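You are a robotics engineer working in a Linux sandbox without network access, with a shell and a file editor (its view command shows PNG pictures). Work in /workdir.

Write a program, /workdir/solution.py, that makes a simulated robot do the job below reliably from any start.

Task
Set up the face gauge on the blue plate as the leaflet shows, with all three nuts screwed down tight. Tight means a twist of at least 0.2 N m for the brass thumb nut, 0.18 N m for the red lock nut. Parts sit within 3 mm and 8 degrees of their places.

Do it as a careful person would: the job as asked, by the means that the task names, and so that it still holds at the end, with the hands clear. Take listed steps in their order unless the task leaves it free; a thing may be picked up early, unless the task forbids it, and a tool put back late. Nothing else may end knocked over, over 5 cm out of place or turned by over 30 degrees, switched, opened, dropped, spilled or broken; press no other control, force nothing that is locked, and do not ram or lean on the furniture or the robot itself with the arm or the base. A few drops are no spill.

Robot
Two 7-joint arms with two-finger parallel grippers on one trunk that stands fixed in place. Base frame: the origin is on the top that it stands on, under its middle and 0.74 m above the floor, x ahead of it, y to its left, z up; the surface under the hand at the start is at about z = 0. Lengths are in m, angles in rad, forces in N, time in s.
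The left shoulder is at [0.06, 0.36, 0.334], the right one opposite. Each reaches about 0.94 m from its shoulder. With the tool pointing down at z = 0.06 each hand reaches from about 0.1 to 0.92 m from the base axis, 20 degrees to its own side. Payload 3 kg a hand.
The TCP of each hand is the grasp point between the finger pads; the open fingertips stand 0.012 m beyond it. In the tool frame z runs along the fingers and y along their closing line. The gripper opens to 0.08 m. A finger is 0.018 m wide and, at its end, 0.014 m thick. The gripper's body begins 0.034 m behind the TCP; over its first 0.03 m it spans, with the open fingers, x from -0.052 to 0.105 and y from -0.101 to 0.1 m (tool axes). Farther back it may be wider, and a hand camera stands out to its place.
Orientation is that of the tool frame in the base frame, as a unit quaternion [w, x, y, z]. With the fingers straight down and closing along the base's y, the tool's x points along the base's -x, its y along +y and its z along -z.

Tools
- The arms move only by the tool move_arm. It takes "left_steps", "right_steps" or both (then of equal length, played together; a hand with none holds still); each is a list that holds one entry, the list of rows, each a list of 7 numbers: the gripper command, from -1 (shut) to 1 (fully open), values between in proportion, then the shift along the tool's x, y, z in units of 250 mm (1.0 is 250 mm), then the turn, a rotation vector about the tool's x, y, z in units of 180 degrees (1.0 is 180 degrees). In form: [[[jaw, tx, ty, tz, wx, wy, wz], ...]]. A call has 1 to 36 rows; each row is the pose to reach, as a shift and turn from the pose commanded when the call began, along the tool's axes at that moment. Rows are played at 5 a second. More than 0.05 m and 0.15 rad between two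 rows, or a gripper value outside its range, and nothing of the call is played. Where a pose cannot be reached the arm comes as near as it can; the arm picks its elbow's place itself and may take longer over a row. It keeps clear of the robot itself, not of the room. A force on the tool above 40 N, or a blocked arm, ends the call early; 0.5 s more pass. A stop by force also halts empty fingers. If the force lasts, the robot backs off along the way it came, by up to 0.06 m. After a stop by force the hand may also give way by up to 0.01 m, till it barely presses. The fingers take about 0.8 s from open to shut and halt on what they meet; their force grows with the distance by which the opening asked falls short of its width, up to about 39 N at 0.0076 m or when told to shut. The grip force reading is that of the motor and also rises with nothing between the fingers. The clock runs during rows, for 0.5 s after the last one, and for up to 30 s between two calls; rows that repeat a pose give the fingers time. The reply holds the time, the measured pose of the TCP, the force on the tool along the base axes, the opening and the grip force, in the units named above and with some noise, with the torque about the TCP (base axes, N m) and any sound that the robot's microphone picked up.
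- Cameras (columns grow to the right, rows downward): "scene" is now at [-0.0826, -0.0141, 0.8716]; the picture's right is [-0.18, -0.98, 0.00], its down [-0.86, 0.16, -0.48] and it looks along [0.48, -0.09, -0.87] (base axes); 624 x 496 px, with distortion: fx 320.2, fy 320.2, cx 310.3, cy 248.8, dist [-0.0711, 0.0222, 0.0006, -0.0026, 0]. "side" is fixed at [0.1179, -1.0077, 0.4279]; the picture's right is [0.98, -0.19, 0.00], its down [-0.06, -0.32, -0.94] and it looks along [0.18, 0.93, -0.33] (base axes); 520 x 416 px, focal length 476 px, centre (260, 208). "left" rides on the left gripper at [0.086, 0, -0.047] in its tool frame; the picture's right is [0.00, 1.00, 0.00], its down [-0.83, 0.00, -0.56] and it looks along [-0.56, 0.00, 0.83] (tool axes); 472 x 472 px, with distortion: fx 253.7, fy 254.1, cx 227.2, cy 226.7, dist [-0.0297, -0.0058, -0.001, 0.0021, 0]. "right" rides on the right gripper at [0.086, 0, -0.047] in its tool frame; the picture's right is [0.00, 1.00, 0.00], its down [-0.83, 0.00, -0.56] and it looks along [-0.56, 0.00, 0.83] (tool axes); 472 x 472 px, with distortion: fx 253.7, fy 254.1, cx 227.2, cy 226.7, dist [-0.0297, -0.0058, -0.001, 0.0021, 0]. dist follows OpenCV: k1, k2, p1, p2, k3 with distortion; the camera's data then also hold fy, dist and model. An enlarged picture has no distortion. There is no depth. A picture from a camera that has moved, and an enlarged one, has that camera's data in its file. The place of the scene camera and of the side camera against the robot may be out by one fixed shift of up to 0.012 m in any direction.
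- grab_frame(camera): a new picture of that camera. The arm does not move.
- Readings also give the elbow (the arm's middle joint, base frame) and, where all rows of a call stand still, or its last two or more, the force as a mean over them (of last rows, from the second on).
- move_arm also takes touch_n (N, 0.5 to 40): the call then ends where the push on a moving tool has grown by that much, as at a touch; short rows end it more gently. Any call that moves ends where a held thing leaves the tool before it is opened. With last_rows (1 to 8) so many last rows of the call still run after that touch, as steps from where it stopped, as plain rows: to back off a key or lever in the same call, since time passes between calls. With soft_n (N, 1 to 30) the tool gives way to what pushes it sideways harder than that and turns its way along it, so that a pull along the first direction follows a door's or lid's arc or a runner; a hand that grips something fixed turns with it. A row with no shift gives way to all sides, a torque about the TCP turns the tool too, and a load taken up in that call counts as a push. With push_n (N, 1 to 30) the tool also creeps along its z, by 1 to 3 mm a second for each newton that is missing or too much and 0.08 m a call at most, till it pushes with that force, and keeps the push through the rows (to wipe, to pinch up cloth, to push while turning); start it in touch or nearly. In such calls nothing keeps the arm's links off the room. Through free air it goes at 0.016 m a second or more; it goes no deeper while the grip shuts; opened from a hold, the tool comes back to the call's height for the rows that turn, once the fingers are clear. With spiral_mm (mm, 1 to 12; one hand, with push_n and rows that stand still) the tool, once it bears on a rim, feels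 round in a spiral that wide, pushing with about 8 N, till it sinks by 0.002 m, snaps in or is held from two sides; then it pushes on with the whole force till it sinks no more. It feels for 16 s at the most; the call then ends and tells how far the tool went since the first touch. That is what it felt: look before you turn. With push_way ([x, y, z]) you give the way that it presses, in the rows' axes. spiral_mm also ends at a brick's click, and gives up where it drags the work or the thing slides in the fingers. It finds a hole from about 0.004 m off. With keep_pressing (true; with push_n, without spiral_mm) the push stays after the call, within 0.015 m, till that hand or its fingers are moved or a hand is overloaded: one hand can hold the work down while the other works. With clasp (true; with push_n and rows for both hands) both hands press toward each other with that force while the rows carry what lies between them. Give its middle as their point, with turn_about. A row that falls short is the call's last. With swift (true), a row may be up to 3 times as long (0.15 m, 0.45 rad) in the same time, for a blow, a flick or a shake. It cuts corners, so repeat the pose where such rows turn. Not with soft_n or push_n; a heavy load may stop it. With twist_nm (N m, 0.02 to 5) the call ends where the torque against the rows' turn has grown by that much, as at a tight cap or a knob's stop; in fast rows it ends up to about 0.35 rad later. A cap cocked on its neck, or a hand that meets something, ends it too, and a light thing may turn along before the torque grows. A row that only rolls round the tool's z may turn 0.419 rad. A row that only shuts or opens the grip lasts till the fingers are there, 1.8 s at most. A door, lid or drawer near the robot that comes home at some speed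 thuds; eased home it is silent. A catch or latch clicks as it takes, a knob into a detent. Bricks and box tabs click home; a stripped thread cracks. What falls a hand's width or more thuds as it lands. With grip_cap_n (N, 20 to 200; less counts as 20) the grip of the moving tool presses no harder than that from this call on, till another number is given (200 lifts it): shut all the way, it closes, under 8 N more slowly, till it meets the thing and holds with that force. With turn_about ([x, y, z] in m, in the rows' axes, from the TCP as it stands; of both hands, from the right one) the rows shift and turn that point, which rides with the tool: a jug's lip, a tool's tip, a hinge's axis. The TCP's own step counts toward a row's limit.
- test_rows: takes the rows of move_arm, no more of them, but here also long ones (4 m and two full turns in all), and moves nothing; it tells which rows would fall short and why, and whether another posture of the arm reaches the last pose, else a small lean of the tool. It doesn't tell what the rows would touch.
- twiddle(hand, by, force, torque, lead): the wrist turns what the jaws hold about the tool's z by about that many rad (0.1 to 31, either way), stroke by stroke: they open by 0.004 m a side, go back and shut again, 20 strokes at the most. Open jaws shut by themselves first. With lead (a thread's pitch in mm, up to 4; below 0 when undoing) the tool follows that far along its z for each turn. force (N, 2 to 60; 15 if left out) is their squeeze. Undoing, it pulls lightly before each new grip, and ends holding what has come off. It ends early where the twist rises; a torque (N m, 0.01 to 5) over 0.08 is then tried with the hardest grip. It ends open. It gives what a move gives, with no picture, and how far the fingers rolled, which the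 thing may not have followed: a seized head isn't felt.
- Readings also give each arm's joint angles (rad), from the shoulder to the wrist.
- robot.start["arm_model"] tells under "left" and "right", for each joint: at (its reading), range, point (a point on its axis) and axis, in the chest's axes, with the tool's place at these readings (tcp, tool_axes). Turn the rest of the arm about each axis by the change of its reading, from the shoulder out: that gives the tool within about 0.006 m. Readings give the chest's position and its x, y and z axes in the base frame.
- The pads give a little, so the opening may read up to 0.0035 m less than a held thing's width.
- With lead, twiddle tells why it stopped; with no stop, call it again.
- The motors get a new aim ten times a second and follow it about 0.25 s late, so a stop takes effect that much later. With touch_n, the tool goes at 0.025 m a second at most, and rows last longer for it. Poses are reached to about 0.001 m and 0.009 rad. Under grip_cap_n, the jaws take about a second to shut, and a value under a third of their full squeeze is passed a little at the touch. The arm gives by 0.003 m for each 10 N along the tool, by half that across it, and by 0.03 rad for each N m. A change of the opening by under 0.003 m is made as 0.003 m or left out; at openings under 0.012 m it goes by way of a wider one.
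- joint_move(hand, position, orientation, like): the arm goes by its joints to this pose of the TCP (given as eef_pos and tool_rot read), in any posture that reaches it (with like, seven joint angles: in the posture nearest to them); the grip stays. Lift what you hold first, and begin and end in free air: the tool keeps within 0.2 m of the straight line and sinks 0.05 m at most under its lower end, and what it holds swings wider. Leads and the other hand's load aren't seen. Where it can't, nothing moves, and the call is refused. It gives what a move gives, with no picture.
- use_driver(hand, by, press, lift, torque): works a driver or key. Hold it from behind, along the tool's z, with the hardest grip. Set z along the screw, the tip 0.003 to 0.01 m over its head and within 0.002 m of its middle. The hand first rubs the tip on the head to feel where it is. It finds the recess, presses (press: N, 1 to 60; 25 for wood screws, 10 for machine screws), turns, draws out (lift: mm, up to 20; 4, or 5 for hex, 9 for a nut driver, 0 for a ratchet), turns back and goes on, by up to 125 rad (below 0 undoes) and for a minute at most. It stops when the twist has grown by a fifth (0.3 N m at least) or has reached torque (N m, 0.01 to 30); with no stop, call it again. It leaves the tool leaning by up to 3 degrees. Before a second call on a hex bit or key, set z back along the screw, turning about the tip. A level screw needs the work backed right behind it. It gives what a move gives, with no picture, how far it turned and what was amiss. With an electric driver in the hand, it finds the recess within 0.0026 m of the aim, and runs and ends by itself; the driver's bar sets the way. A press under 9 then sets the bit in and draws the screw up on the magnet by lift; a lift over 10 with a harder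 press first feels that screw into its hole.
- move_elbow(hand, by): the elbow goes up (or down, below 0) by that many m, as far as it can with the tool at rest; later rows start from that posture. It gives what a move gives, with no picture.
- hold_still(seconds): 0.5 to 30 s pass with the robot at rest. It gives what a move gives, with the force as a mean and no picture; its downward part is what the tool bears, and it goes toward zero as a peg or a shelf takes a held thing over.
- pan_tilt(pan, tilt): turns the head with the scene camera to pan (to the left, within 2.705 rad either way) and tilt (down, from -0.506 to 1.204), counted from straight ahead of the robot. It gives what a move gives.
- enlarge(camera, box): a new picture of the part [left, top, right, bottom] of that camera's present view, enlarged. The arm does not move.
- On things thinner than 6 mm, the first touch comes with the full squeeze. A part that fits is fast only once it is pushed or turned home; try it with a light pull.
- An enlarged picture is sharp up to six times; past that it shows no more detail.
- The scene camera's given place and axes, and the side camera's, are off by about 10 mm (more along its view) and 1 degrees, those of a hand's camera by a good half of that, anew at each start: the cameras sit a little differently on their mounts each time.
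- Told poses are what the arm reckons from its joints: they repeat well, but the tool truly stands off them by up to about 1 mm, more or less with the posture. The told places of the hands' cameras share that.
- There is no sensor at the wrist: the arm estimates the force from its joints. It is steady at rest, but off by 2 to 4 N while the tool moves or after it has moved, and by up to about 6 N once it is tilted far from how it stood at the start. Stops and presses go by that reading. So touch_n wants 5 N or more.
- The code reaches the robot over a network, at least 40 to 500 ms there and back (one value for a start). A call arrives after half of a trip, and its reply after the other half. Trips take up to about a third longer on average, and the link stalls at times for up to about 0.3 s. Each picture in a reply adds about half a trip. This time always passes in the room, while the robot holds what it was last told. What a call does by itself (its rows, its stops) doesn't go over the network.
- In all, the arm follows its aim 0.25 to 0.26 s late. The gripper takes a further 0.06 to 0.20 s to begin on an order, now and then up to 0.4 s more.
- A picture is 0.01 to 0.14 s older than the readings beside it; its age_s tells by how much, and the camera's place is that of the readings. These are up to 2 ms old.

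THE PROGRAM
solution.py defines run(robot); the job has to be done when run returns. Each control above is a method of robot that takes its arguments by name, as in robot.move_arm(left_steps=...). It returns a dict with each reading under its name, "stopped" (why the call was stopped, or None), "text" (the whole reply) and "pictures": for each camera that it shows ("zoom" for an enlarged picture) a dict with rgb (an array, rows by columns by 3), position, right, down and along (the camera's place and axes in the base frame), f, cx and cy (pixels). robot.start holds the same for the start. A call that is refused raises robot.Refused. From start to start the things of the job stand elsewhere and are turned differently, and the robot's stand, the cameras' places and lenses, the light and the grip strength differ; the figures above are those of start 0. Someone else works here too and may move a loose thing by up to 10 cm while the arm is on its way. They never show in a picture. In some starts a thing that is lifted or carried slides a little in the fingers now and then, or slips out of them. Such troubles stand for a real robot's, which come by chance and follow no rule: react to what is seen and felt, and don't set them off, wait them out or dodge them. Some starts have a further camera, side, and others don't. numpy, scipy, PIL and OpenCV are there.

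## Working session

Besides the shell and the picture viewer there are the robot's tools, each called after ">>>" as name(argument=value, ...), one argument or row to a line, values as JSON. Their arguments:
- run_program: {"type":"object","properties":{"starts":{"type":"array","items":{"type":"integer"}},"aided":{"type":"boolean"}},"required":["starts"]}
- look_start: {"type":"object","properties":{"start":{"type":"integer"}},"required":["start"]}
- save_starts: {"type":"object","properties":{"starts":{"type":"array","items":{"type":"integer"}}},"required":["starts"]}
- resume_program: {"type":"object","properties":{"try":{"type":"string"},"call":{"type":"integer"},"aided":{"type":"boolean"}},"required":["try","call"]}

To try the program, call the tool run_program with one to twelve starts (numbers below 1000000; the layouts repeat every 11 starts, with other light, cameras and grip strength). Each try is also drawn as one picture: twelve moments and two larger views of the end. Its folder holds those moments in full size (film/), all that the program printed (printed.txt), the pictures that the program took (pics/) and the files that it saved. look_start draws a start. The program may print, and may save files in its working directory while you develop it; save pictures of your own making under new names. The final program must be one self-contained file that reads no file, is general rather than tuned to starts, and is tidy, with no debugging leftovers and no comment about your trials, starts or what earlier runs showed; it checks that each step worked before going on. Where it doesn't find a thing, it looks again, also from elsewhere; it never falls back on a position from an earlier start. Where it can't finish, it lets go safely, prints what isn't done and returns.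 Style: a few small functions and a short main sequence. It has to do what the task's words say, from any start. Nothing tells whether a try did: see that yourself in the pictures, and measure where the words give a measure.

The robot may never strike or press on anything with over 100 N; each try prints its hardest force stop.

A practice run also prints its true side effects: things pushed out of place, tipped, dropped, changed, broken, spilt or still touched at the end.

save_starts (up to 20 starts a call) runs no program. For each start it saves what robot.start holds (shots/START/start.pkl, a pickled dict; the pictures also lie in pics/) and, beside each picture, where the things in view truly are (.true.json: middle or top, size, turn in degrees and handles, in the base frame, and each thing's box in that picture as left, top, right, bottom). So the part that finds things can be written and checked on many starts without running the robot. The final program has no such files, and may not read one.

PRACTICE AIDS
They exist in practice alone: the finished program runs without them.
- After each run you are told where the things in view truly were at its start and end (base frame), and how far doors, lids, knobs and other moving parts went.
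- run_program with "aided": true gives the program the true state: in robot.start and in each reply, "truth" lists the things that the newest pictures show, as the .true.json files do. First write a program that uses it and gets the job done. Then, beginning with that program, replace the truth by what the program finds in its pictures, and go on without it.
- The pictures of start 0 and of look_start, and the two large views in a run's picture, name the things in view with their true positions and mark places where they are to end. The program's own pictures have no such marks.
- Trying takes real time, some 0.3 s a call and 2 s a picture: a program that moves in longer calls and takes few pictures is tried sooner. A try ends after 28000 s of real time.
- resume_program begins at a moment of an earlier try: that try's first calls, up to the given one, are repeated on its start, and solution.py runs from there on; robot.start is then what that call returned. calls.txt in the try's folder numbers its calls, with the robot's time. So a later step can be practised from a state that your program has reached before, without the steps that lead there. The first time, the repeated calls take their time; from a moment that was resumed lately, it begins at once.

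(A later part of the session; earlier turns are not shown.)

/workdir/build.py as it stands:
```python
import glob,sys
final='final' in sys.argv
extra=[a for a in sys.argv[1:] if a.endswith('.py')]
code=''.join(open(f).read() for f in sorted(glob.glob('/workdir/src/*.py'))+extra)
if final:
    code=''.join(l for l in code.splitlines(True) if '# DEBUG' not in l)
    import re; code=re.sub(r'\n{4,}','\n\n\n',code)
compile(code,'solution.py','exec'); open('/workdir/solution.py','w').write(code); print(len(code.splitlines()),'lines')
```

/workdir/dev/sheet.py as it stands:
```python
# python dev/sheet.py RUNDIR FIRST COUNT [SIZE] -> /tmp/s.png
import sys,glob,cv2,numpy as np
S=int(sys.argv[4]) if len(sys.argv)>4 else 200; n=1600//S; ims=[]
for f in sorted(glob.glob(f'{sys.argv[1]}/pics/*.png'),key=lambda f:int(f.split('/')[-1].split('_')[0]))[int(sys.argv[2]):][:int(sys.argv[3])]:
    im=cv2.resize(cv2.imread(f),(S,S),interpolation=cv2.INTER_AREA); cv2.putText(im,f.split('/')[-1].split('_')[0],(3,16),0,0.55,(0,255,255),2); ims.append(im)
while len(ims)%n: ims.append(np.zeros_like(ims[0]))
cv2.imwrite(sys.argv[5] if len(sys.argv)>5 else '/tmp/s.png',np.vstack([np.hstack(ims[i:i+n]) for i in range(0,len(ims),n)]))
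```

View /tmp/s.png

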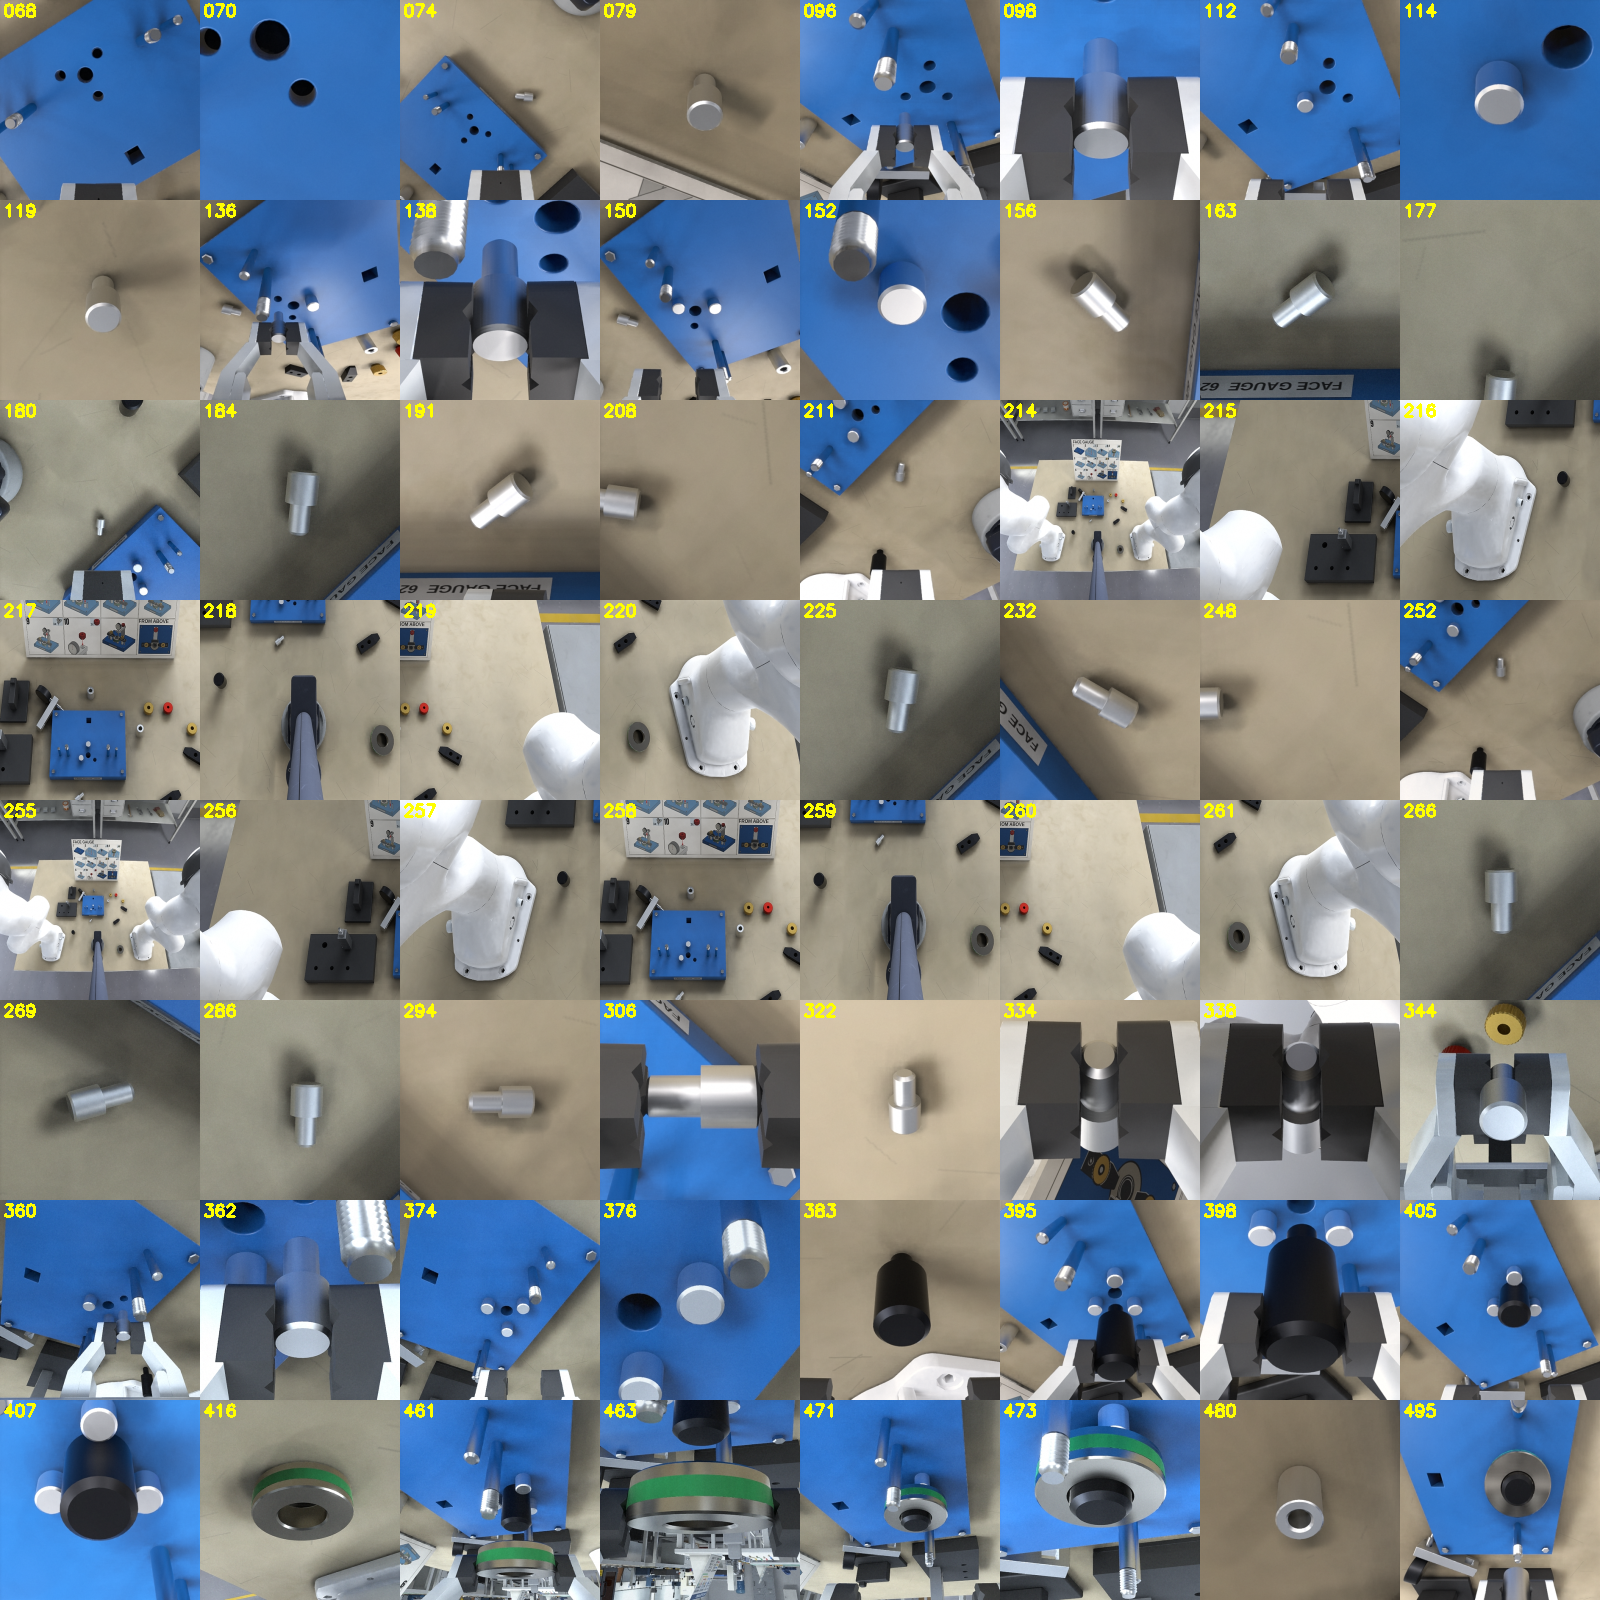

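```bash
cd /workdir && ls src; grep -n "^def \|^class " src/7*.py src/8*.py src/9*.py; cat dev/harness.py; cat dev/exp8.py; cat dev/exp3.py
```

```text
00_head.py
05_debug.py
10_shapes.py
20_models.py
25_kinds.py
30_vision.py
35_finding.py
40_arms.py
50_world.py
55_grips.py
60_bench.py
65_seats.py
70_handling.py
75_taking.py
80_job.py
90_main.py
src/70_handling.py:5:def inspect(bench, arm, thing):
src/70_handling.py:27:def measure_load(arm, slid=0.0):
src/70_handling.py:53:def sight_column(bench, arm, plate, held):
src/70_handling.py:67:def sight_seat(bench, arm, seat):
src/70_handling.py:79:def height_in_seat(bench, arm, thing, seat):
src/75_taking.py:8:def close_in(arm, T):
src/75_taking.py:24:def close_on(arm, thing, grip):
src/75_taking.py:36:def let_go(arm, play):
src/75_taking.py:44:def leave(arm, play):
src/75_taking.py:51:def held_grip(arm):
src/75_taking.py:55:def approach(bench, hold):
src/75_taking.py:62:def pick(bench, thing, hold, plan):
src/75_taking.py:92:def drag(arm, thing, T, step):
src/75_taking.py:108:def lower(arm, goal, above, force):
src/75_taking.py:118:def feel_in(arm, goal):
src/75_taking.py:125:def press_home(arm, seat, goal):
src/75_taking.py:133:def twiddle(arm, seat, by):
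src/75_taking.py:141:def nip_up(arm, seat):
src/75_taking.py:152:def run_down(arm, seat, goal):
src/75_taking.py:164:def screw_down(bench, arm, seat, goal):
src/75_taking.py:186:def insert(bench, arm, seat, hold):
src/75_taking.py:209:def put_down(bench, arm):
src/75_taking.py:225:def plan_take(bench, giver, target):
src/75_taking.py:232:def hand_over(bench, giver, take):
src/80_job.py:5:def find_in_seat(bench, seat):
src/80_job.py:17:def find_again(bench, seat):
src/80_job.py:33:def examine(bench, thing):
src/80_job.py:41:def shift_aside(bench, thing):
src/80_job.py:52:def draw_out(bench, thing):
src/80_job.py:67:def in_the_way(bench, seat):
src/80_job.py:74:def make_way(bench, seat, things):
src/80_job.py:86:def fetch(bench, seat):
src/80_job.py:98:def deliver(bench, arm, seat):
src/80_job.py:113:def recover(bench, seat, trouble):
src/80_job.py:127:def install(bench, seat):
src/90_main.py:3:def clear_away(bench):
src/90_main.py:20:def run(robot):


def count_calls(robot, first=0):
    class Counting:
        calls = first
        def __getattr__(self, name):
            value = getattr(robot, name)
            if name in ("start", "Refused"): return value
            def call(**k):
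                reply = value(**k)
                Counting.calls += 1
                LAST.update({k: v for k, v in reply.items() if k != 'pictures' and v is not None})
                return reply
            return call
    return Counting()

def save_state(bench, steps, tag):
    state = dict(plate=bench.plate, head=bench.head_mount, mounts=[a.mount for a in bench.arms], leaflet=bench.fixtures.get(LEAFLET), jaws=[a.jaws for a in bench.arms],
                 things=[(t.kind.name, t.pose, t.seated) for t in bench.things], seats=[[bench.things.index(s.thing) if s.thing in bench.things else None for s in step] for step in steps],
                 start={k: bench.robot.start[k] for k in ("arm_model", "chest position")}, calls=bench.robot.calls,
                 lens={a.name: {k: v for k, v in bench.robot.start["pictures"][a.name].items() if k in ("f", "cx", "cy")} for a in bench.arms})
    pickle.dump(state, open(f"state_{bench.robot.calls}.pkl", "wb")); log("STATE", tag, bench.robot.calls)

def resumed(robot):
    import base64
    s = pickle.loads(base64.b64decode(STATE))
    robot.start.update(s["start"]); robot.start["pictures"] = {k: {**v, "rgb": np.zeros((472, 472, 3), np.uint8)} for k, v in s["lens"].items()}
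    bench = Bench(count_calls(robot, s["calls"])); steps = leaflet_steps()
    del bench.fixtures[UNSEEN_PARTS], bench.fixtures[UNSEEN_LEAFLET]
    bench.plate, bench.head_mount = s["plate"], s["head"]; bench.fixtures[PLATE] = bench.fixtures[LABEL] = [s["plate"]]; bench.fixtures[LEAFLET] = s["leaflet"]
    for a, m, j in zip(bench.arms, s["mounts"], s["jaws"]): a.mount, a.jaws = m, j
    for name, T, seated in s["things"]:
        bench.things.append(Thing(KINDS[name], T)); bench.things[-1].seated = seated
    for step, ids in zip(steps, s["seats"]):
        for seat, i in zip(step, ids): seat.thing = None if i is None else bench.things[i]
    return bench, steps

_hand_over = hand_over
def hand_over(bench, giver, take):
    before = held_grip(giver)
    try:
        _hand_over(bench, giver, take)
    except Trouble as e:
        taker = bench.other(giver)
        if giver.load:
            T = giver.tool @ giver.load.in_hand @ take.tool
            ob = bench.obstacles(taker); options = taker.postures(T)
            gaps = ob.arm_gaps(taker, options, False) if len(options) else np.zeros((1, 5))
            log("WHY", e, "crowding before", crowding(before, take), "after", crowding(held_grip(giver), take), "options", len(options), "best gaps", (gaps[gaps.min(1).argmax()] / MM).round(1),
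                "axes", round(float(before.tool[:3, 2] @ take.tool[:3, 2]), 2), (change(before.tool, held_grip(giver).tool) / [MM, MM, MM, DEG, DEG, DEG]).round(2))
        raise

def run(robot):
    import traceback
    try:
        bench = Bench(count_calls(robot)); steps = leaflet_steps(); LAST['bench'] = bench
        get_bearings(bench); save_state(bench, steps, "bearings")
        for step in steps[:2]:
            for seat in step:
                install(bench, seat); save_state(bench, steps, seat.kind.name)
        log("DONE")
    except Exception:
        log("FAILED", traceback.format_exc())
    raise RuntimeError("experiment ends here")

def run(robot):
    import resource, traceback
    try:
        if "STATE" in globals():
            bench, steps = resumed(robot); LAST['bench'] = bench
        else:
            bench = Bench(count_calls(robot)); steps = leaflet_steps(); LAST['bench'] = bench
            get_bearings(bench); save_state(bench, steps, "bearings")
        for step in steps:
            for seat in step:
                if not seat.thing:
                    install(bench, seat); save_state(bench, steps, seat.kind.name)
        log("DONE")
    except Exception:
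        log("FAILED", traceback.format_exc())
    clear_away(bench)
    log("MEM", resource.getrusage(0).ru_maxrss // 1024)
```

```bash
cd /workdir && sed -n 1760,2268p solution.py
```

```text
# ---------------------------------------------------------------- close looks

def inspect(bench, arm, thing):
    """Sets right the poses of a loose thing and its neighbours from a close look; the thing is lost if it is not there."""
    view = arm.look(thing.corners(), border=0.025)
    for other in bench.loose():
        if other is not thing and view.inside(view.project(other.corners())).mean() > 0.3:
            score, T = Finder(view, bench.solids(other)).best(other.kind, other.pose)
            if score > 0.5 and gap(T, other.pose)[0] < 5 * MM:
                other.pose = T
    finder = Finder(view, bench.solids(thing))
    options = finder.polished(thing.kind, thing.pose, 0) + finder.candidates(thing.kind, finder.view.project(thing.middle()).astype(int), 0.012)
    options += finder.polished(thing.kind, max(options, key=lambda option: option[0])[1], 0.01)
    score, T = max(options, key=lambda option: option[0])
    if score < 0.42:
        bench.ghosts.append(thing.middle())
        raise Lost(thing, thing.middle(), f"the {thing.kind.name} is not where it was seen")
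    thing.pose, thing.examined = thing.kind.nearest(T, thing.pose), True


IN_FINGERS = np.array([2 * MM, 0.2 * MM, 2 * MM, 0.01, 0.1, 0.01])


def measure_load(arm, slid=0.0):
    """Finds how the held part really sits between the fingers; it may have slid a little, and by so much more."""
    thing, fall = arm.load, unit(0.2 * Z - arm.tool[2, :3] * [1, 0, 1])
    points = apply(arm.tool @ thing.in_hand, thing.shape.corners)
    view = arm.look([points, points - slid * Z], border=0.008).within(arm.tool)
    view = view.reduced(9000 / view.scale(np.zeros(3)))
    options = []
    for down, aside, pitch in itertools.product(np.arange(0, 0.01 + slid, 3 * MM), (0, -3 * MM, 3 * MM), (0, -0.25, 0.25)):
        start = pose(down * fall + aside * np.cross(fall, Y)) @ turn(pitch * Y) @ thing.in_hand
        T = fit([view], thing.shape, start, IN_FINGERS, (14, 10, 7, 5, 4, 3, 2))
        too_wide = slid and box_distance(apply(T, thing.shape.cloud), hand_boxes(arm.span + 3 * MM)[:2]).min() < 0
        options.append((support([view], thing.shape, T) - too_wide, T))
        if options[0][0] > 0.55 and not slid:
            break
    score, T = max(options, key=lambda option: option[0])
    if score > 0.3:
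        thing.in_hand = thing.kind.nearest(T, thing.in_hand)


NEARLY = np.array([MM, MM, 0.5 * MM, 0.002, 0.002, 0.004])
ON_POST = np.array([0.3 * MM, 0.3 * MM, 2 * MM, 0.008, 0.008, 0.02])
ON_COLUMN = np.array([MM, MM, 2 * MM, 0.03, 0.03, 0.03])
IN_SOCKET = np.array([0.1 * MM, 0.1 * MM, 0.1 * MM, 0.005, 0.005, 0.01])


def sight_column(bench, arm, plate, held):
    """The column's pose; as it has play in its socket, a view from above makes it true at the threaded tip."""
    column = next(thing for thing in bench.things if thing.shape is COLUMN)
    view = arm.look(column.corners(), border=0.005)
    view, covers, start = view.reduced(7000 / view.scale(column.middle())), held + bench.solids(column), plate @ inverse(bench.plate) @ column.pose
    T = fit([view], COLUMN, start, IN_SOCKET, (10, 7, 5, 4, 3, 2, 2), covers)
    T = T if support([view], COLUMN, T, covers) > 0.35 else start
    tips = [fit([view], COLUMN_TIP, shift(x, y) @ T, NEARLY * [1, 1, 0.2, 0.1, 0.1, 0.1], (5, 4, 3, 2, 2), held)
            for x, y in itertools.product((0, -1.2 * MM, 1.2 * MM), repeat=2)]
    score, tip = max(((support([view], COLUMN_TIP, tip, held), tip) for tip in tips), key=lambda option: option[0])
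    return tip if score > 0.5 and view.pose[2, 2] < -0.6 else T


def sight_seat(bench, arm, seat):
    """The seat's pose as this arm has it from where it is now."""
    held = [(arm.load.shape, arm.tool @ arm.load.in_hand)] if arm.load else []
    view = arm.look([seat_pose(bench, seat)[:3, 3], apply(bench.plate, PLATE.middle * [1, 1, 0])], border=0.075)
    covers = held + [solid for solid in bench.solids() if solid[0] is not PLATE]
    plate = fit([view], PLATE, bench.plate, NEARLY, (7, 5, 4, 3, 2, 2), covers)
    if support([view], PLATE, plate, covers) < 0.3 or gap(plate, bench.plate)[0] > 3 * MM:
        plate = bench.plate
    return seat.pose(plate, sight_column(bench, arm, plate, held) if seat.on_column else None)


def height_in_seat(bench, arm, thing, seat):
    """Looks for a thing in its seat or part of the way into it; sets its pose and gives its height, or None."""
    covers, start = bench.solids(thing), thing.kind.nearest(sight_seat(bench, arm, seat), thing.pose)
    view = arm.look([apply(shift(z=up) @ start, thing.shape.corners) for up in (0, seat.depth)], border=0.01)
    view, options = view.reduced(4500 / view.scale(start[:3, 3])), []
    for up in np.arange(0, seat.depth + MM, 3 * MM):
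        T = fit([view], thing.shape, shift(z=up) @ start, ON_COLUMN if seat.on_column else ON_POST, (10, 8, 6, 5, 4, 3, 2, 2), covers)
        if np.linalg.norm(change(start, T)[:2]) < 3.5 * MM:
            options.append((support([view], thing.shape, T, covers) - 0.05 * (T[2, 3] - start[2, 3] > 2 * MM), T))
    score, T = max(options, key=lambda option: option[0], default=(0, start))
    if score < 0.38:
        return None
    thing.pose = T
    return T[2, 3] - start[2, 3]


# ---------------------------------------------------------------- taking and leaving

HOME = 1.8 * MM


def close_in(arm, T):
    """Takes the open hand along its fingers to T, feeling for anything in the way; tells whether it got there."""
    start, before = arm.tool.copy(), T @ shift(z=-SET_BACK)
    if not arm.can_move(before, T):
        return False
    if arm.move(before, touch_n=12):
        arm.settle(before)
        arm.slide(T[:3, 3] - before[:3, 3], pace=0.004, hold=2, touch_n=8)
    if gap(arm.tool, T)[0] < 2.5 * MM:
        return True
    arm.move(before, start)
    return False


def close_on(arm, thing, grip):
    """Shuts the jaws on a thing; the reading that follows makes sure that it is between them."""
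    arm.set_jaws(SHUT)
    if not arm.spans(grip.width):
        arm.set_jaws(max(arm.width, grip.width) + 8 * MM)
        arm.move(arm.tool @ shift(z=-LOOK_BACK), pace=0.012)
        raise Lost(thing, thing.middle(), f"the fingers did not close on the {thing.kind.name}")
    arm.load, arm.span = thing, grip.width
    thing.in_hand = thing.kind.nearest(inverse(arm.tool) @ thing.pose, inverse(grip.tool))


def let_go(arm, play):
    """Opens the jaws just enough and draws the hand back along its fingers."""
    arm.load = None
    arm.set_jaws(arm.span + play)
    arm.slide(-0.02 * arm.tool[:3, 2], pace=0.007, hold=0)
    arm.slide((0.02 - LOOK_BACK) * arm.tool[:3, 2])


def leave(arm, play):
    """Lets go of the held thing where it is."""
    thing = arm.load
    thing.pose, thing.in_hand = arm.tool @ thing.in_hand, None
    let_go(arm, play)


def held_grip(arm):
    return Grip(inverse(arm.load.in_hand), arm.span, 0.0)


def approach(bench, hold):
    """Brings the arm to the start of a hold's way; a hold that it cannot get to is not tried again."""
    if not bench.bring(hold.arm, hold.joints, hold.station.spot):
        bench.barred.append(hold)
        raise Trouble(f"the {hold.arm.name} arm found no way")


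def pick(bench, thing, hold, plan):
    """Picks up a thing. Where a close look shows that the hold will not do, plan() gives one anew."""
    for _ in range(4):
        arm = hold.arm
        approach(bench, hold)
        arm.set_jaws(hold.grip.width + hold.play)
        last, expected = hold, thing.pose
        inspect(bench, arm, thing)
        as_expected = np.less(gap(expected, thing.pose), (5 * MM, 0.2)).all()
        hold = as_expected and same_hold(bench, thing, last) or plan()
        if hold is None:
            return
        if hold.arm is arm and np.less(gap(arm.tool, hold.station.way(hold.tool, True)[0]), (0.025, 0.3)).all():
            break
    else:
        bench.barred.append(hold)
        return
    if abs(hold.grip.width + hold.play - last.grip.width - last.play) > MM:
        arm.set_jaws(hold.grip.width + hold.play)
    if not close_in(arm, hold.tool):
        bench.barred.append(hold)
        bench.doubt = thing.middle()
        raise Trouble(f"the hand did not get to the {thing.kind.name}")
    close_on(arm, thing, hold.grip)
    thing.tries = 0
    arm.slide(hold.station.rise[1], pace=0.007, hold=0)
    arm.slide(hold.station.rise[-1] - hold.station.rise[1])


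def drag(arm, thing, T, step):
    """Presses the shut fingertips lightly on a thing at T and drags it by a step; a close look later shows where it went."""
    arm.set_jaws(SHUT)
    if not close_in(arm, shift(z=3 * MM) @ T):
        raise Trouble(f"the fingertips did not get to the {thing.kind.name}")
    arm.slide(-8 * MM * Z, pace=0.002, touch_n=5)
    arm.slide(-2 * MM * Z, pace=0.001)
    arm.slide(step, pace=0.003)
    moved = (arm.tool[:3, 3] - T[:3, 3]) * [1, 1, 0]
    thing.pose, thing.examined, thing.shifts = pose(0.9 * moved) @ thing.pose, False, thing.shifts + 1
    lifted = pose(moved + 5 * MM * Z) @ T
    arm.move(lifted, lifted @ shift(z=-LOOK_BACK), pace=0.012)


def lower(arm, goal, above, force):
    """Lowers the held part from that height over its goal until it is there or bears on something; gives the height left."""
    tip = arm.load.in_hand[:3, 3]
    arm.move(shift(z=above) @ goal)
    arm.settle(shift(z=above) @ goal, tip)
    arm.slide(-(above + 0.3 * MM) * Z, pace=0.003, hold=2, touch_n=force)
    return arm.tool[2, 3] - goal[2, 3]


def feel_in(arm, goal):
    """Feels round for the hole with the part pressed on its rim; gives the height left."""
    arm.play(arm.rows([arm.tool], hold=3), push_n=10, spiral_mm=3, push_way=(-arm.tool[2, :3]).tolist())
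    return arm.tool[2, 3] - goal[2, 3]


def press_home(arm, seat, goal):
    """Lowers the held part into its seat, feeling for the way in if it bears on the rim."""
    if lower(arm, goal, seat.depth + 0.004, 12) > HOME and feel_in(arm, goal) > HOME:
        name = arm.load.kind.name
        arm.slide((goal[2, 3] + seat.depth + 0.018 - arm.tool[2, 3]) * Z, pace=0.01)
        raise Trouble(f"the {name} did not go into its seat")


def twiddle(arm, seat, by):
    """Turns the nut between the jaws by so many radians at most; tells whether its twist has risen past what is asked."""
    arm.read(arm.robot.twiddle(hand=arm.name, by=by, force=15, torque=1.1 * seat.twist, lead=math.copysign(seat.lead, by)))
    arm.jaws = arm.span + TWIDDLE_PLAY
    return "torque asked for" in (arm.reply["stopped"] or "")


def nip_up(arm, seat):
    """Gives a tight nut a slow last turn in the hardest grip, for a margin on its twist."""
    back = arm.tool @ turn(-0.6 * Z)
    if arm.can_move(back):
        arm.move(back)
    arm.set_jaws(SHUT)
    arm.move(*(arm.tool @ turn(step * Z) for step in np.linspace(0.05, 0.6, 12)), twist_nm=2 * seat.twist)


def run_down(arm, seat, goal):
    """Turns the nut down its thread, keeping the fingers level with it, and nips it up; tells whether it got tight."""
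    level = arm.tool[2, 3]
    for _ in range(5):
        if twiddle(arm, seat, 31):
            nip_up(arm, seat)
            return True
        level = max(goal[2, 3], level - arm.reply["fingers rolled"] / (2 * math.pi) * seat.lead * MM)
        arm.slide((level - arm.tool[2, 3]) * Z)
    return False


def screw_down(bench, arm, seat, goal):
    """Sets the held nut on its thread and screws it down; tells whether it is tight at the foot of the thread."""
    if lower(arm, goal, seat.depth + 0.004, 6) > seat.depth - 2 * MM:
        feel_in(arm, goal)
    thing, grip = arm.load, held_grip(arm)
    thing.pose, thing.in_hand, arm.load = arm.tool @ thing.in_hand, None, None
    for attempt in range(3):
        if attempt:
            if not close_in(arm, thing.pose @ shift(*-grip.tool[:2, 3]) @ grip.tool):
                continue
            twiddle(arm, seat, -2 * math.pi)
        tight = run_down(arm, seat, goal)
        thing.pose = thing.kind.nearest(thing.pose, arm.tool @ inverse(grip.tool))
        let_go(arm, TWIDDLE_PLAY)
        height = height_in_seat(bench, arm, thing, seat)
        if height is None and not tight:
            raise Lost(thing, goal[:3, 3], f"the {thing.kind.name} is not on its thread")
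        if tight and (height or 0) < 4 * MM:
            return True
    return False


def insert(bench, arm, seat, hold):
    """Puts the held part in its seat, and makes sure by touch and by eye that it is home."""
    thing = arm.load
    thing.tries += 1
    approach(bench, hold)
    arm.move(shift(z=seat.depth + 0.018) @ hold.tool, touch_n=12)
    place = sight_seat(bench, arm, seat)
    measure_load(arm)
    goal = thing.kind.nearest(place, arm.tool @ thing.in_hand) @ inverse(thing.in_hand)
    if np.greater(gap(goal, hold.tool), (4 * MM, 0.06)).any():
        return
    if seat.lead:
        seat.slack = not screw_down(bench, arm, seat, goal)
        return seat.fill(thing, seat_pose(bench, seat))
    press_home(arm, seat, goal)
    leave(arm, hold.play)
    height = height_in_seat(bench, arm, thing, seat)
    if height is None:
        raise Lost(thing, place[:3, 3], f"the {thing.kind.name} does not show in its seat")
    if height < 4 * MM:
        seat.fill(thing, seat_pose(bench, seat))


def put_down(bench, arm):
    """Lays the held thing on a free spot of the table."""
    thing = arm.load
    measure_load(arm)
    holds = (spare_station(bench, thing, spot).hold(arm, held_grip(arm)) for spot in spare_spots(bench, thing, arm, arm.tool[:3, 3]))
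    hold = next(filter(None, holds), None)
    if hold is None:
        bench.barred.clear()
        raise Trouble(f"there is no room to lay the {thing.kind.name} down")
    approach(bench, hold)
    lower(arm, hold.tool, 0.012, 8)
    leave(arm, 10 * MM)
    thing.pose, thing.examined, thing.shifts = hold.tool @ inverse(hold.grip.tool), False, thing.shifts + 1
    thing.pose[2, 3] -= thing.corners()[:, 2].min()


def plan_take(bench, giver, target):
    """The grip with which the other hand can take the held thing over and bring it to the target, or None."""
    give = held_grip(giver)
    best = two_handed(bench, giver.load.kind, [(0.0, give)], lambda _: [Hold(0.0, giver, give)], target)
    return best and best[2]


def hand_over(bench, giver, take):
    """Passes the held thing to the other hand."""
    thing, taker = giver.load, bench.other(giver)
    thing.tries += 1
    bench.park(taker)
    if not any(travel(giver, bench.obstacles(giver), joints) for _, _, joints in meetings(bench, giver, held_grip(giver), take)[:4]):
        raise Trouble("the hands found no place to meet")
    measure_load(giver)
    shallower = (take._replace(tool=take.tool @ shift(z=-back * MM)) for back in (0, 0.7, 1.4, 2.1))
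    T, take = giver.tool @ thing.in_hand, next((grip for grip in shallower if crowding(held_grip(giver), grip) < np.inf), None)
    posture = take and bench.obstacles(taker).posture(taker, T @ take.tool @ shift(z=-LOOK_BACK), T @ take.tool, hands=False)
    if not posture:
        raise Trouble("the other hand cannot come to the part")
    taker.set_jaws(take.width + 8 * MM)
    bench.go(taker, posture[1])
    view, covers = taker.look(apply(T, thing.shape.corners), border=0.012), [(fingers(round(giver.width, 4)), giver.tool)]
    view = view.reduced(6000 / view.scale(T[:3, 3]))
    seen = fit([view], thing.shape, T, NEARLY * [1, 1, 2, 3, 3, 1.5], (16, 12, 9, 7, 5, 4, 3, 2), covers)
    thing.pose = thing.kind.nearest(seen, T) if support([view], thing.shape, seen, covers) > 0.3 else T
    giver.read(taker.reply)
    if not close_in(taker, thing.pose @ take.tool):
        raise Trouble("the other hand did not get to the part")
    close_on(taker, thing, take)
    giver.read(taker.reply)
    let_go(giver, 5 * MM)
    bench.park(giver)


# ---------------------------------------------------------------- the job

def find_in_seat(bench, seat):
    """Looks from some side whether a part that has gone missing is in the seat; tells whether it is."""
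    thing = Thing(seat.kind, seat_pose(bench, seat))
    arm = take_vantage(bench, bench.arms, thing.middle(), 0.2, RANDOM.uniform(0, 2 * math.pi, 4))
    height = height_in_seat(bench, arm, thing, seat) if arm else None
    if height is not None:
        bench.things.append(thing)
        if height < 4 * MM and not seat.lead:
            seat.fill(thing, seat_pose(bench, seat))
    return height is not None


def find_again(bench, seat):
    """Looks for what was lost or moved: in the seat and close by first, then with the head, then all over the bench."""
    place = seat_pose(bench, seat)[:3, 3]
    near, bench.doubt = place if bench.doubt is None else bench.doubt, None
    kinds = [kind for kind in KINDS.values() if kind.name in PINCHES and bench.missing(kind)]
    if seat.kind in kinds and np.linalg.norm((near - place)[:2]) < 0.08 and any(find_in_seat(bench, seat) for _ in range(2)):
        return
    if kinds:
        glance(bench, near)
    if not kinds or any(bench.missing(kind) for kind in kinds):
        survey(bench, bench_picture(bench), (0.6, 0.38))
    search(bench, [seat.kind, *kinds], near)
    if not bench.loose(seat.kind):
        raise Trouble(f"no {seat.kind.name} was found")


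def examine(bench, thing):
    """Takes a close look at a thing from wherever a hand's camera can see it."""
    thing.examined = True
    arm = take_vantage(bench, bench.arms, thing.middle(), 0.2)
    if arm:
        inspect(bench, arm, thing)


def shift_aside(bench, thing):
    """Moves a loose thing to a free spot; tells whether there was a way to."""
    hold = thing.kind.name in PINCHES and plan_shift(bench, thing)
    if hold:
        pick(bench, thing, hold, lambda: plan_shift(bench, thing))
        if hold.arm.load or bench.other(hold.arm).load:
            put_down(bench, bench.holder())
    return bool(hold)


def draw_out(bench, thing):
    """Drags a loose thing out into the open with the fingertips on top of it; tells whether there was a way to."""
    hold = thing.kind.name in PINCHES and plan_draw(bench, thing)
    if not hold:
        return False
    arm, step = hold.arm, hold.station.rise[-1]
    approach(bench, hold)
    inspect(bench, arm, thing)
    if gap(thing.pose @ hold.grip.tool, hold.tool)[0] < 3 * MM:
        bench.barred.append(hold)
        drag(arm, thing, hold.tool, step)
    return True


def in_the_way(bench, seat):
    """The loose things that lie where the seat's part has to go."""
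    place = seat_pose(bench, seat)
    return [thing for thing in bench.loose() if any(
        clearance(thing.shape, thing.pose, [(seat.kind.shape, shift(z=up) @ place)]) < 2 * MM for up in (0, seat.depth / 2, seat.depth))]


def make_way(bench, seat, things):
    """Moves one thing that may be keeping these parts from the seat: one on or near the seat, one near them, or one of them."""
    crowded = not one_handed(bench.arms, seat.kind, seat_station(bench, things[0], seat))
    spots = np.array([seat_pose(bench, seat)[:3, 3]] if crowded else [thing.middle() for thing in things])
    apart = {other: np.linalg.norm(spots - other.middle(), axis=1).min() - other.shape.radius for other in bench.loose()}
    nearby = sorted((other for other in apart if apart[other] < 0.08), key=lambda other: (other.shifts, other not in things, apart[other]))
    if not any(move(bench, other) for move in (shift_aside, draw_out) for other in in_the_way(bench, seat) or nearby):
        bench.barred.clear()
        bench.doubt = spots[0]
        raise Trouble(f"there is no way to take the {seat.kind.name}")


def fetch(bench, seat):
    """Picks up a part for the seat, or else moves what keeps it from that."""
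    place, blocking = seat_pose(bench, seat)[:3, 3], in_the_way(bench, seat)
    things = sorted(bench.loose(seat.kind), key=lambda thing: np.linalg.norm(thing.middle() - place) - thing.pose[2, 2] - 3 * (thing in blocking))
    for thing in things:
        hold = set(blocking) <= {thing} and plan_pick(bench, thing, seat)
        if hold:
            return pick(bench, thing, hold, lambda: plan_pick(bench, thing, seat))
    unsure = next((thing for thing in blocking or things if not thing.examined), None)
    return examine(bench, unsure) if unsure else make_way(bench, seat, things)


def deliver(bench, arm, seat):
    """Takes the held thing one stage nearer to the seat: into it, into the other hand, or to a better place to be gripped."""
    if arm.load.kind is not seat.kind or arm.load.tries >= 3:
        return put_down(bench, arm)
    target = seat_station(bench, arm.load, seat, above=MM)
    hold = target.hold(arm, held_grip(arm))
    if not hold or hold.cost > 14:
        measure_load(arm)
        hold, take = target.hold(arm, held_grip(arm)), plan_take(bench, arm, target)
        if take and (not hold or hold.cost > 14):
            return hand_over(bench, arm, take)
    return insert(bench, arm, seat, hold) if hold else put_down(bench, arm)


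def recover(bench, seat, trouble):
    """Forgets where a lost thing was, looks at one that has slid, and lifts the hands and their load clear of the work."""
    if isinstance(trouble, Lost) and not bench.holder():
        bench.things.remove(trouble.thing)
        bench.doubt, bench.unsure = trouble.near, [(seat.kind.shape, seat_pose(bench, seat))]
    for arm in bench.arms:
        if arm.load and isinstance(trouble, Slid):
            measure_load(arm, slid=0.018)
        lowest = apply(arm.tool @ arm.load.in_hand, arm.load.shape.corners)[:, 2].min() if arm.load else np.inf
        rise = max(0.1 - arm.tool[2, 3], 0.06 - lowest)
        if rise > MM:
            arm.slide(rise * Z, pace=0.015, touch_n=10)


def install(bench, seat):
    """Gets a part into its seat, going on from whatever state each stage leaves."""
    trouble = None
    for _ in range(40):
        try:
            if trouble:
                pending, trouble = trouble, None
                recover(bench, seat, pending)
            if bench.holder():
                deliver(bench, bench.holder(), seat)
            elif bench.doubt is not None or not bench.loose(seat.kind):
                find_again(bench, seat)
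            else:
                fetch(bench, seat)
        except (Trouble, bench.robot.Refused) as error:
            trouble = error
            print(f"{seat.kind.name}: {error}")
        if seat.thing:
            bench.barred.clear()
            bench.unsure = []
            return
    raise Trouble(f"the {seat.kind.name} could not be fitted")


def clear_away(bench):
    """Lays down whatever is still held, at the worst straight below the hand, and takes both hands away from the work."""
    for attempt in range(4):
        try:
            arm = bench.holder()
            if arm and attempt < 2:
                put_down(bench, arm)
            elif arm:
                arm.slide(-arm.tool[2, 3] * Z, pace=0.02, touch_n=8)
                leave(arm, 10 * MM)
            for arm in bench.arms:
                bench.park(arm)
            return
        except (Trouble, bench.robot.Refused) as error:
            print(error)


def run(robot):
    bench = Bench(robot)
    seats = [seat for step in leaflet_steps() for seat in step]
    try:
        get_bearings(bench)
        for seat in seats:
            install(bench, seat)
    except (Trouble, robot.Refused) as error:
        print(error)
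    clear_away(bench)
    undone = [f"a {seat.kind.name} is not {'tight' if seat.thing else 'fitted'}" for seat in seats if seat.slack or not seat.thing]
    print("Not done: " + "; ".join(undone) if undone else "The face gauge is set up and its three nuts are tight.")
```

```bash
cd /workdir && cat src/05_debug.py; grep -n "DEBUG" src/*.py | cut -c1-220; python build.py dev/harness.py dev/exp3.py
```

```text
import pickle, time, os  # DEBUG
T0, RECORD, LAST = time.time(), [], {}  # DEBUG
def log(*a):  # DEBUG
    if "OFFLINE" in globals(): return print(*[np.round(x, 4).tolist() if isinstance(x, (np.ndarray, float, np.floating)) else x for x in a]) if OFFLINE else None  # DEBUG
    with open("log.txt", "a") as f: print(f"[{time.time() - T0:4.0f}|{time.process_time():3.0f}]", *[np.round(x, 4).tolist() if isinstance(x, (np.ndarray, float, np.floating)) else x for x in a], file=f)  # DEBUG
def record(view):  # DEBUG
    RECORD.append(1); view.number = len(RECORD)  # DEBUG
    if "OFFLINE" not in globals(): pickle.dump(dict(camera=view.camera, png=cv2.imencode(".png", view.rgb)[1], f=view.f, centre=view.centre, told=view.told, pose=view.pose, tool=getattr(view, "tool", None), width=LAST.get(view.camera + "_width"), joints=LAST.get(view.camera + "_joint angles"), truth=LAST.get("truth"), belief=[(t.kind.name, t.pose, t.seated, t.in_hand) for t in LAST["bench"].things] if "bench" in LAST else None), open(f"view_{view.number:03d}.pkl", "wb"))  # DEBUG
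def describe(grip):  # DEBUG
    return f"tcp {(grip.tool[:3, 3] / MM).round(1).tolist()} z {grip.tool[:3, 2].round(2).tolist()} x {grip.tool[:3, 0].round(1).tolist()} w {grip.width / MM:.0f} c {grip.cost:.1f}"  # DEBUG
def yaws(arm):  # DEBUG
    return [(x["name"][:3], x["yaw"]) for x in arm.robot.grab_frame(camera=arm.name).get("truth", []) if "nut" in x["name"] or "clamp" in x["name"] or "colu" in x["name"]] if "OFFLINE" not in globals() else None  # DEBUG
def brief(reply):  # DEBUG
    return [l for l in reply["text"].split("\n") if not l.startswith(("left_", "right_", "chest", "head", "t: ", "left joints", "right joints"))]  # DEBUG
src/05_debug.py:3:import pickle, time, os  # DEBUG
src/05_debug.py:4:T0, RECORD, LAST = time.time(), [], {}  # DEBUG
src/05_debug.py:5:def log(*a):  # DEBUG
src/05_debug.py:6:    if "OFFLINE" in globals(): return print(*[np.round(x, 4).tolist() if isinstance(x, (np.ndarray, float, np.floating)) else x for x in a]) if OFFLINE else None  # DEBUG
src/05_debug.py:7:    with open("log.txt", "a") as f: print(f"[{time.time() - T0:4.0f}|{time.process_time():3.0f}]", *[np.round(x, 4).tolist() if isinstance(x, (np.ndarray, float, np.floating)) else x for x in a], file=f
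src/05_debug.py:8:def record(view):  # DEBUG
src/05_debug.py:9:    RECORD.append(1); view.number = len(RECORD)  # DEBUG
src/05_debug.py:10:    if "OFFLINE" not in globals(): pickle.dump(dict(camera=view.camera, png=cv2.imencode(".png", view.rgb)[1], f=view.f, centre=view.centre, told=view.told, pose=view.pose, tool=getattr(view, "tool", N
src/05_debug.py:11:def describe(grip):  # DEBUG
src/05_debug.py:12:    return f"tcp {(grip.tool[:3, 3] / MM).round(1).tolist()} z {grip.tool[:3, 2].round(2).tolist()} x {grip.tool[:3, 0].round(1).tolist()} w {grip.width / MM:.0f} c {grip.cost:.1f}"  # DEBUG
src/05_debug.py:13:def yaws(arm):  # DEBUG
src/05_debug.py:14:    return [(x["name"][:3], x["yaw"]) for x in arm.robot.grab_frame(camera=arm.name).get("truth", []) if "nut" in x["name"] or "clamp" in x["name"] or "colu" in x["name"]] if "OFFLINE" not in globals()
src/05_debug.py:15:def brief(reply):  # DEBUG
src/05_debug.py:16:    return [l for l in reply["text"].split("\n") if not l.startswith(("left_", "right_", "chest", "head", "t: ", "left joints", "right joints"))]  # DEBUG
src/30_vision.py:177:    log("mounts", (result.x[6:].reshape(-1, 6) / [MM, MM, MM, DEG, DEG, DEG]).round(2), "rms", result.fun[:12 * len(seen)].std() * 0.5)  # DEBUG
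src/35_finding.py:214:                log("found", kind.name, _, apply(T, kind.shape.middle), "up", T[2, :3].round(2))  # DEBUG
src/35_finding.py:227:    log("plate", score, T[:3, 3])  # DEBUG
src/35_finding.py:245:    log("leaflet", score, T[:3, 3], heading(T) / DEG)  # DEBUG
src/40_arms.py:108:        self.force = np.array(reply[f"{self.name}_contact_force"])  # DEBUG
src/40_arms.py:203:            log(self.name, "refused", str(__import__("sys").exception())[:30], self.joints.round(2), joints.round(2))  # DEBUG
src/40_arms.py:205:        if gap(self.tool, T)[0] > 0.003 or self.reply["stopped"] or np.abs(self.joints - joints).max() > 0.15: log(self.name, "jump short", self.reply["stopped"], (change(T, self.tool) / [MM, MM, MM, D
src/40_arms.py:218:        record(view)  # DEBUG
src/50_world.py:158:            log(arm.name, "no route", arm.joints, goal)  # DEBUG
src/60_bench.py:104:    record(view)  # DEBUG
src/60_bench.py:168:        log("check", thing.kind.name, score, gap(T, thing.pose)[0])  # DEBUG
src/65_seats.py:89:    log("direct", best and best[0])  # DEBUG
src/65_seats.py:94:        log("relay", best and (best[0], *map(describe, best[2:])))  # DEBUG
src/70_handling.py:17:    log("inspect", view.number, thing.kind.name, [round(float(s), 2) for s, _ in options], ((apply(T, thing.shape.middle) - thing.middle()) / MM).round(1), T[2, :3].round(2))  # DEBUG
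src/70_handling.py:42:    log("in hand", view.number, thing.kind.name, score, len(options), (change(thing.in_hand, T) / [MM, MM, MM, DEG, DEG, DEG]).round(2))  # DEBUG
src/70_handling.py:63:    log("column", view.number, support([view], COLUMN, T, covers), (change(start, T) / [MM, MM, MM, DEG, DEG, DEG]).round(2), "tip", score, ((apply(tip, 0.08 * Z) - apply(start, 0.08 * Z)) / MM).rou
src/70_handling.py:73:    log("plate", view.number, support([view], PLATE, plate, covers), (change(bench.plate, plate) / [MM, MM, MM, DEG, DEG, DEG]).round(2))  # DEBUG
src/70_handling.py:89:    log("seated", view.number, score, (change(start, T) / [MM, MM, MM, DEG, DEG, DEG]).round(2), "t", arm.reply["t"])  # DEBUG
src/75_taking.py:12:        log("cannot", arm.name)  # DEBUG
src/75_taking.py:17:    log("in", arm.reply["stopped"], (change(T, arm.tool) / [MM, MM, MM, DEG, DEG, DEG]).round(2))  # DEBUG
src/75_taking.py:27:    log("closed", arm.name, arm.width / MM, "of", grip.width / MM, arm.reply[f"{arm.name}_grasp_force"], arm.force)  # DEBUG
src/75_taking.py:66:        log("hold", thing.kind.name, thing.middle(), arm.name, describe(hold.grip), hold.cost, hold.play)  # DEBUG
src/75_taking.py:98:    log("pressed", bool(arm.reply["stopped"]), (arm.tool[:3, 3] - T[:3, 3]) / MM, arm.force)  # DEBUG
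src/75_taking.py:101:    log("drawn", arm.reply["stopped"], (arm.tool[:3, 3] - T[:3, 3]) / MM, arm.force)  # DEBUG
src/75_taking.py:114:    log("lowered", bool(arm.reply["stopped"]), ((apply(arm.tool, tip) - apply(goal, tip)) / MM).round(2), arm.force)  # DEBUG
src/75_taking.py:121:    log("spiral", arm.reply["stopped"], (change(goal, arm.tool)[:3] / MM).round(2), arm.force)  # DEBUG
src/75_taking.py:137:    log("twiddle", arm.tool[:3, 3], arm.force, arm.joints[6], arm.width, brief(arm.reply))  # DEBUG
src/75_taking.py:147:    log("nip from", arm.joints[6], arm.reply[f"{arm.name}_wrist_torque"], arm.reply[f"{arm.name}_grasp_force"], yaws(arm))  # DEBUG
src/75_taking.py:149:    log("nip to", arm.joints[6], arm.reply[f"{arm.name}_wrist_torque"], brief(arm.reply), yaws(arm))  # DEBUG
src/75_taking.py:236:    log("hand over", describe(held_grip(giver)), describe(take))  # DEBUG
src/75_taking.py:251:    log("offered", view.number, support([view], thing.shape, seen, covers), (change(T, seen) / [MM, MM, MM, DEG, DEG, DEG]).round(2))  # DEBUG
src/80_job.py:45:        log("shift aside", thing.kind.name)  # DEBUG
src/80_job.py:58:    log("draw out", thing.kind.name, thing.middle(), step, arm.name, hold.tool[:3, 2].round(2), hold.tool[:3, 0].round(2), hold.cost, hold.grip.cost)  # DEBUG
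src/80_job.py:104:    log("deliver", hold and hold.cost, describe(held_grip(arm)))  # DEBUG
src/80_job.py:144:            log("TROUBLE", error)  # DEBUG
2373 lines
```

```bash
cd /workdir && cat runs/034_start5013/printed.txt; python dev/sheet.py runs/034_start5013 24 56 200
```

```text
pilot: the other hand cannot come to the part
pilot: the other hand cannot come to the part
pilot: the other hand cannot come to the part
pilot: the other hand cannot come to the part
pilot: the other hand cannot come to the part
pilot: the other hand cannot come to the part
dial: the right arm found no way
The face gauge is set up and its three nuts are tight.
```

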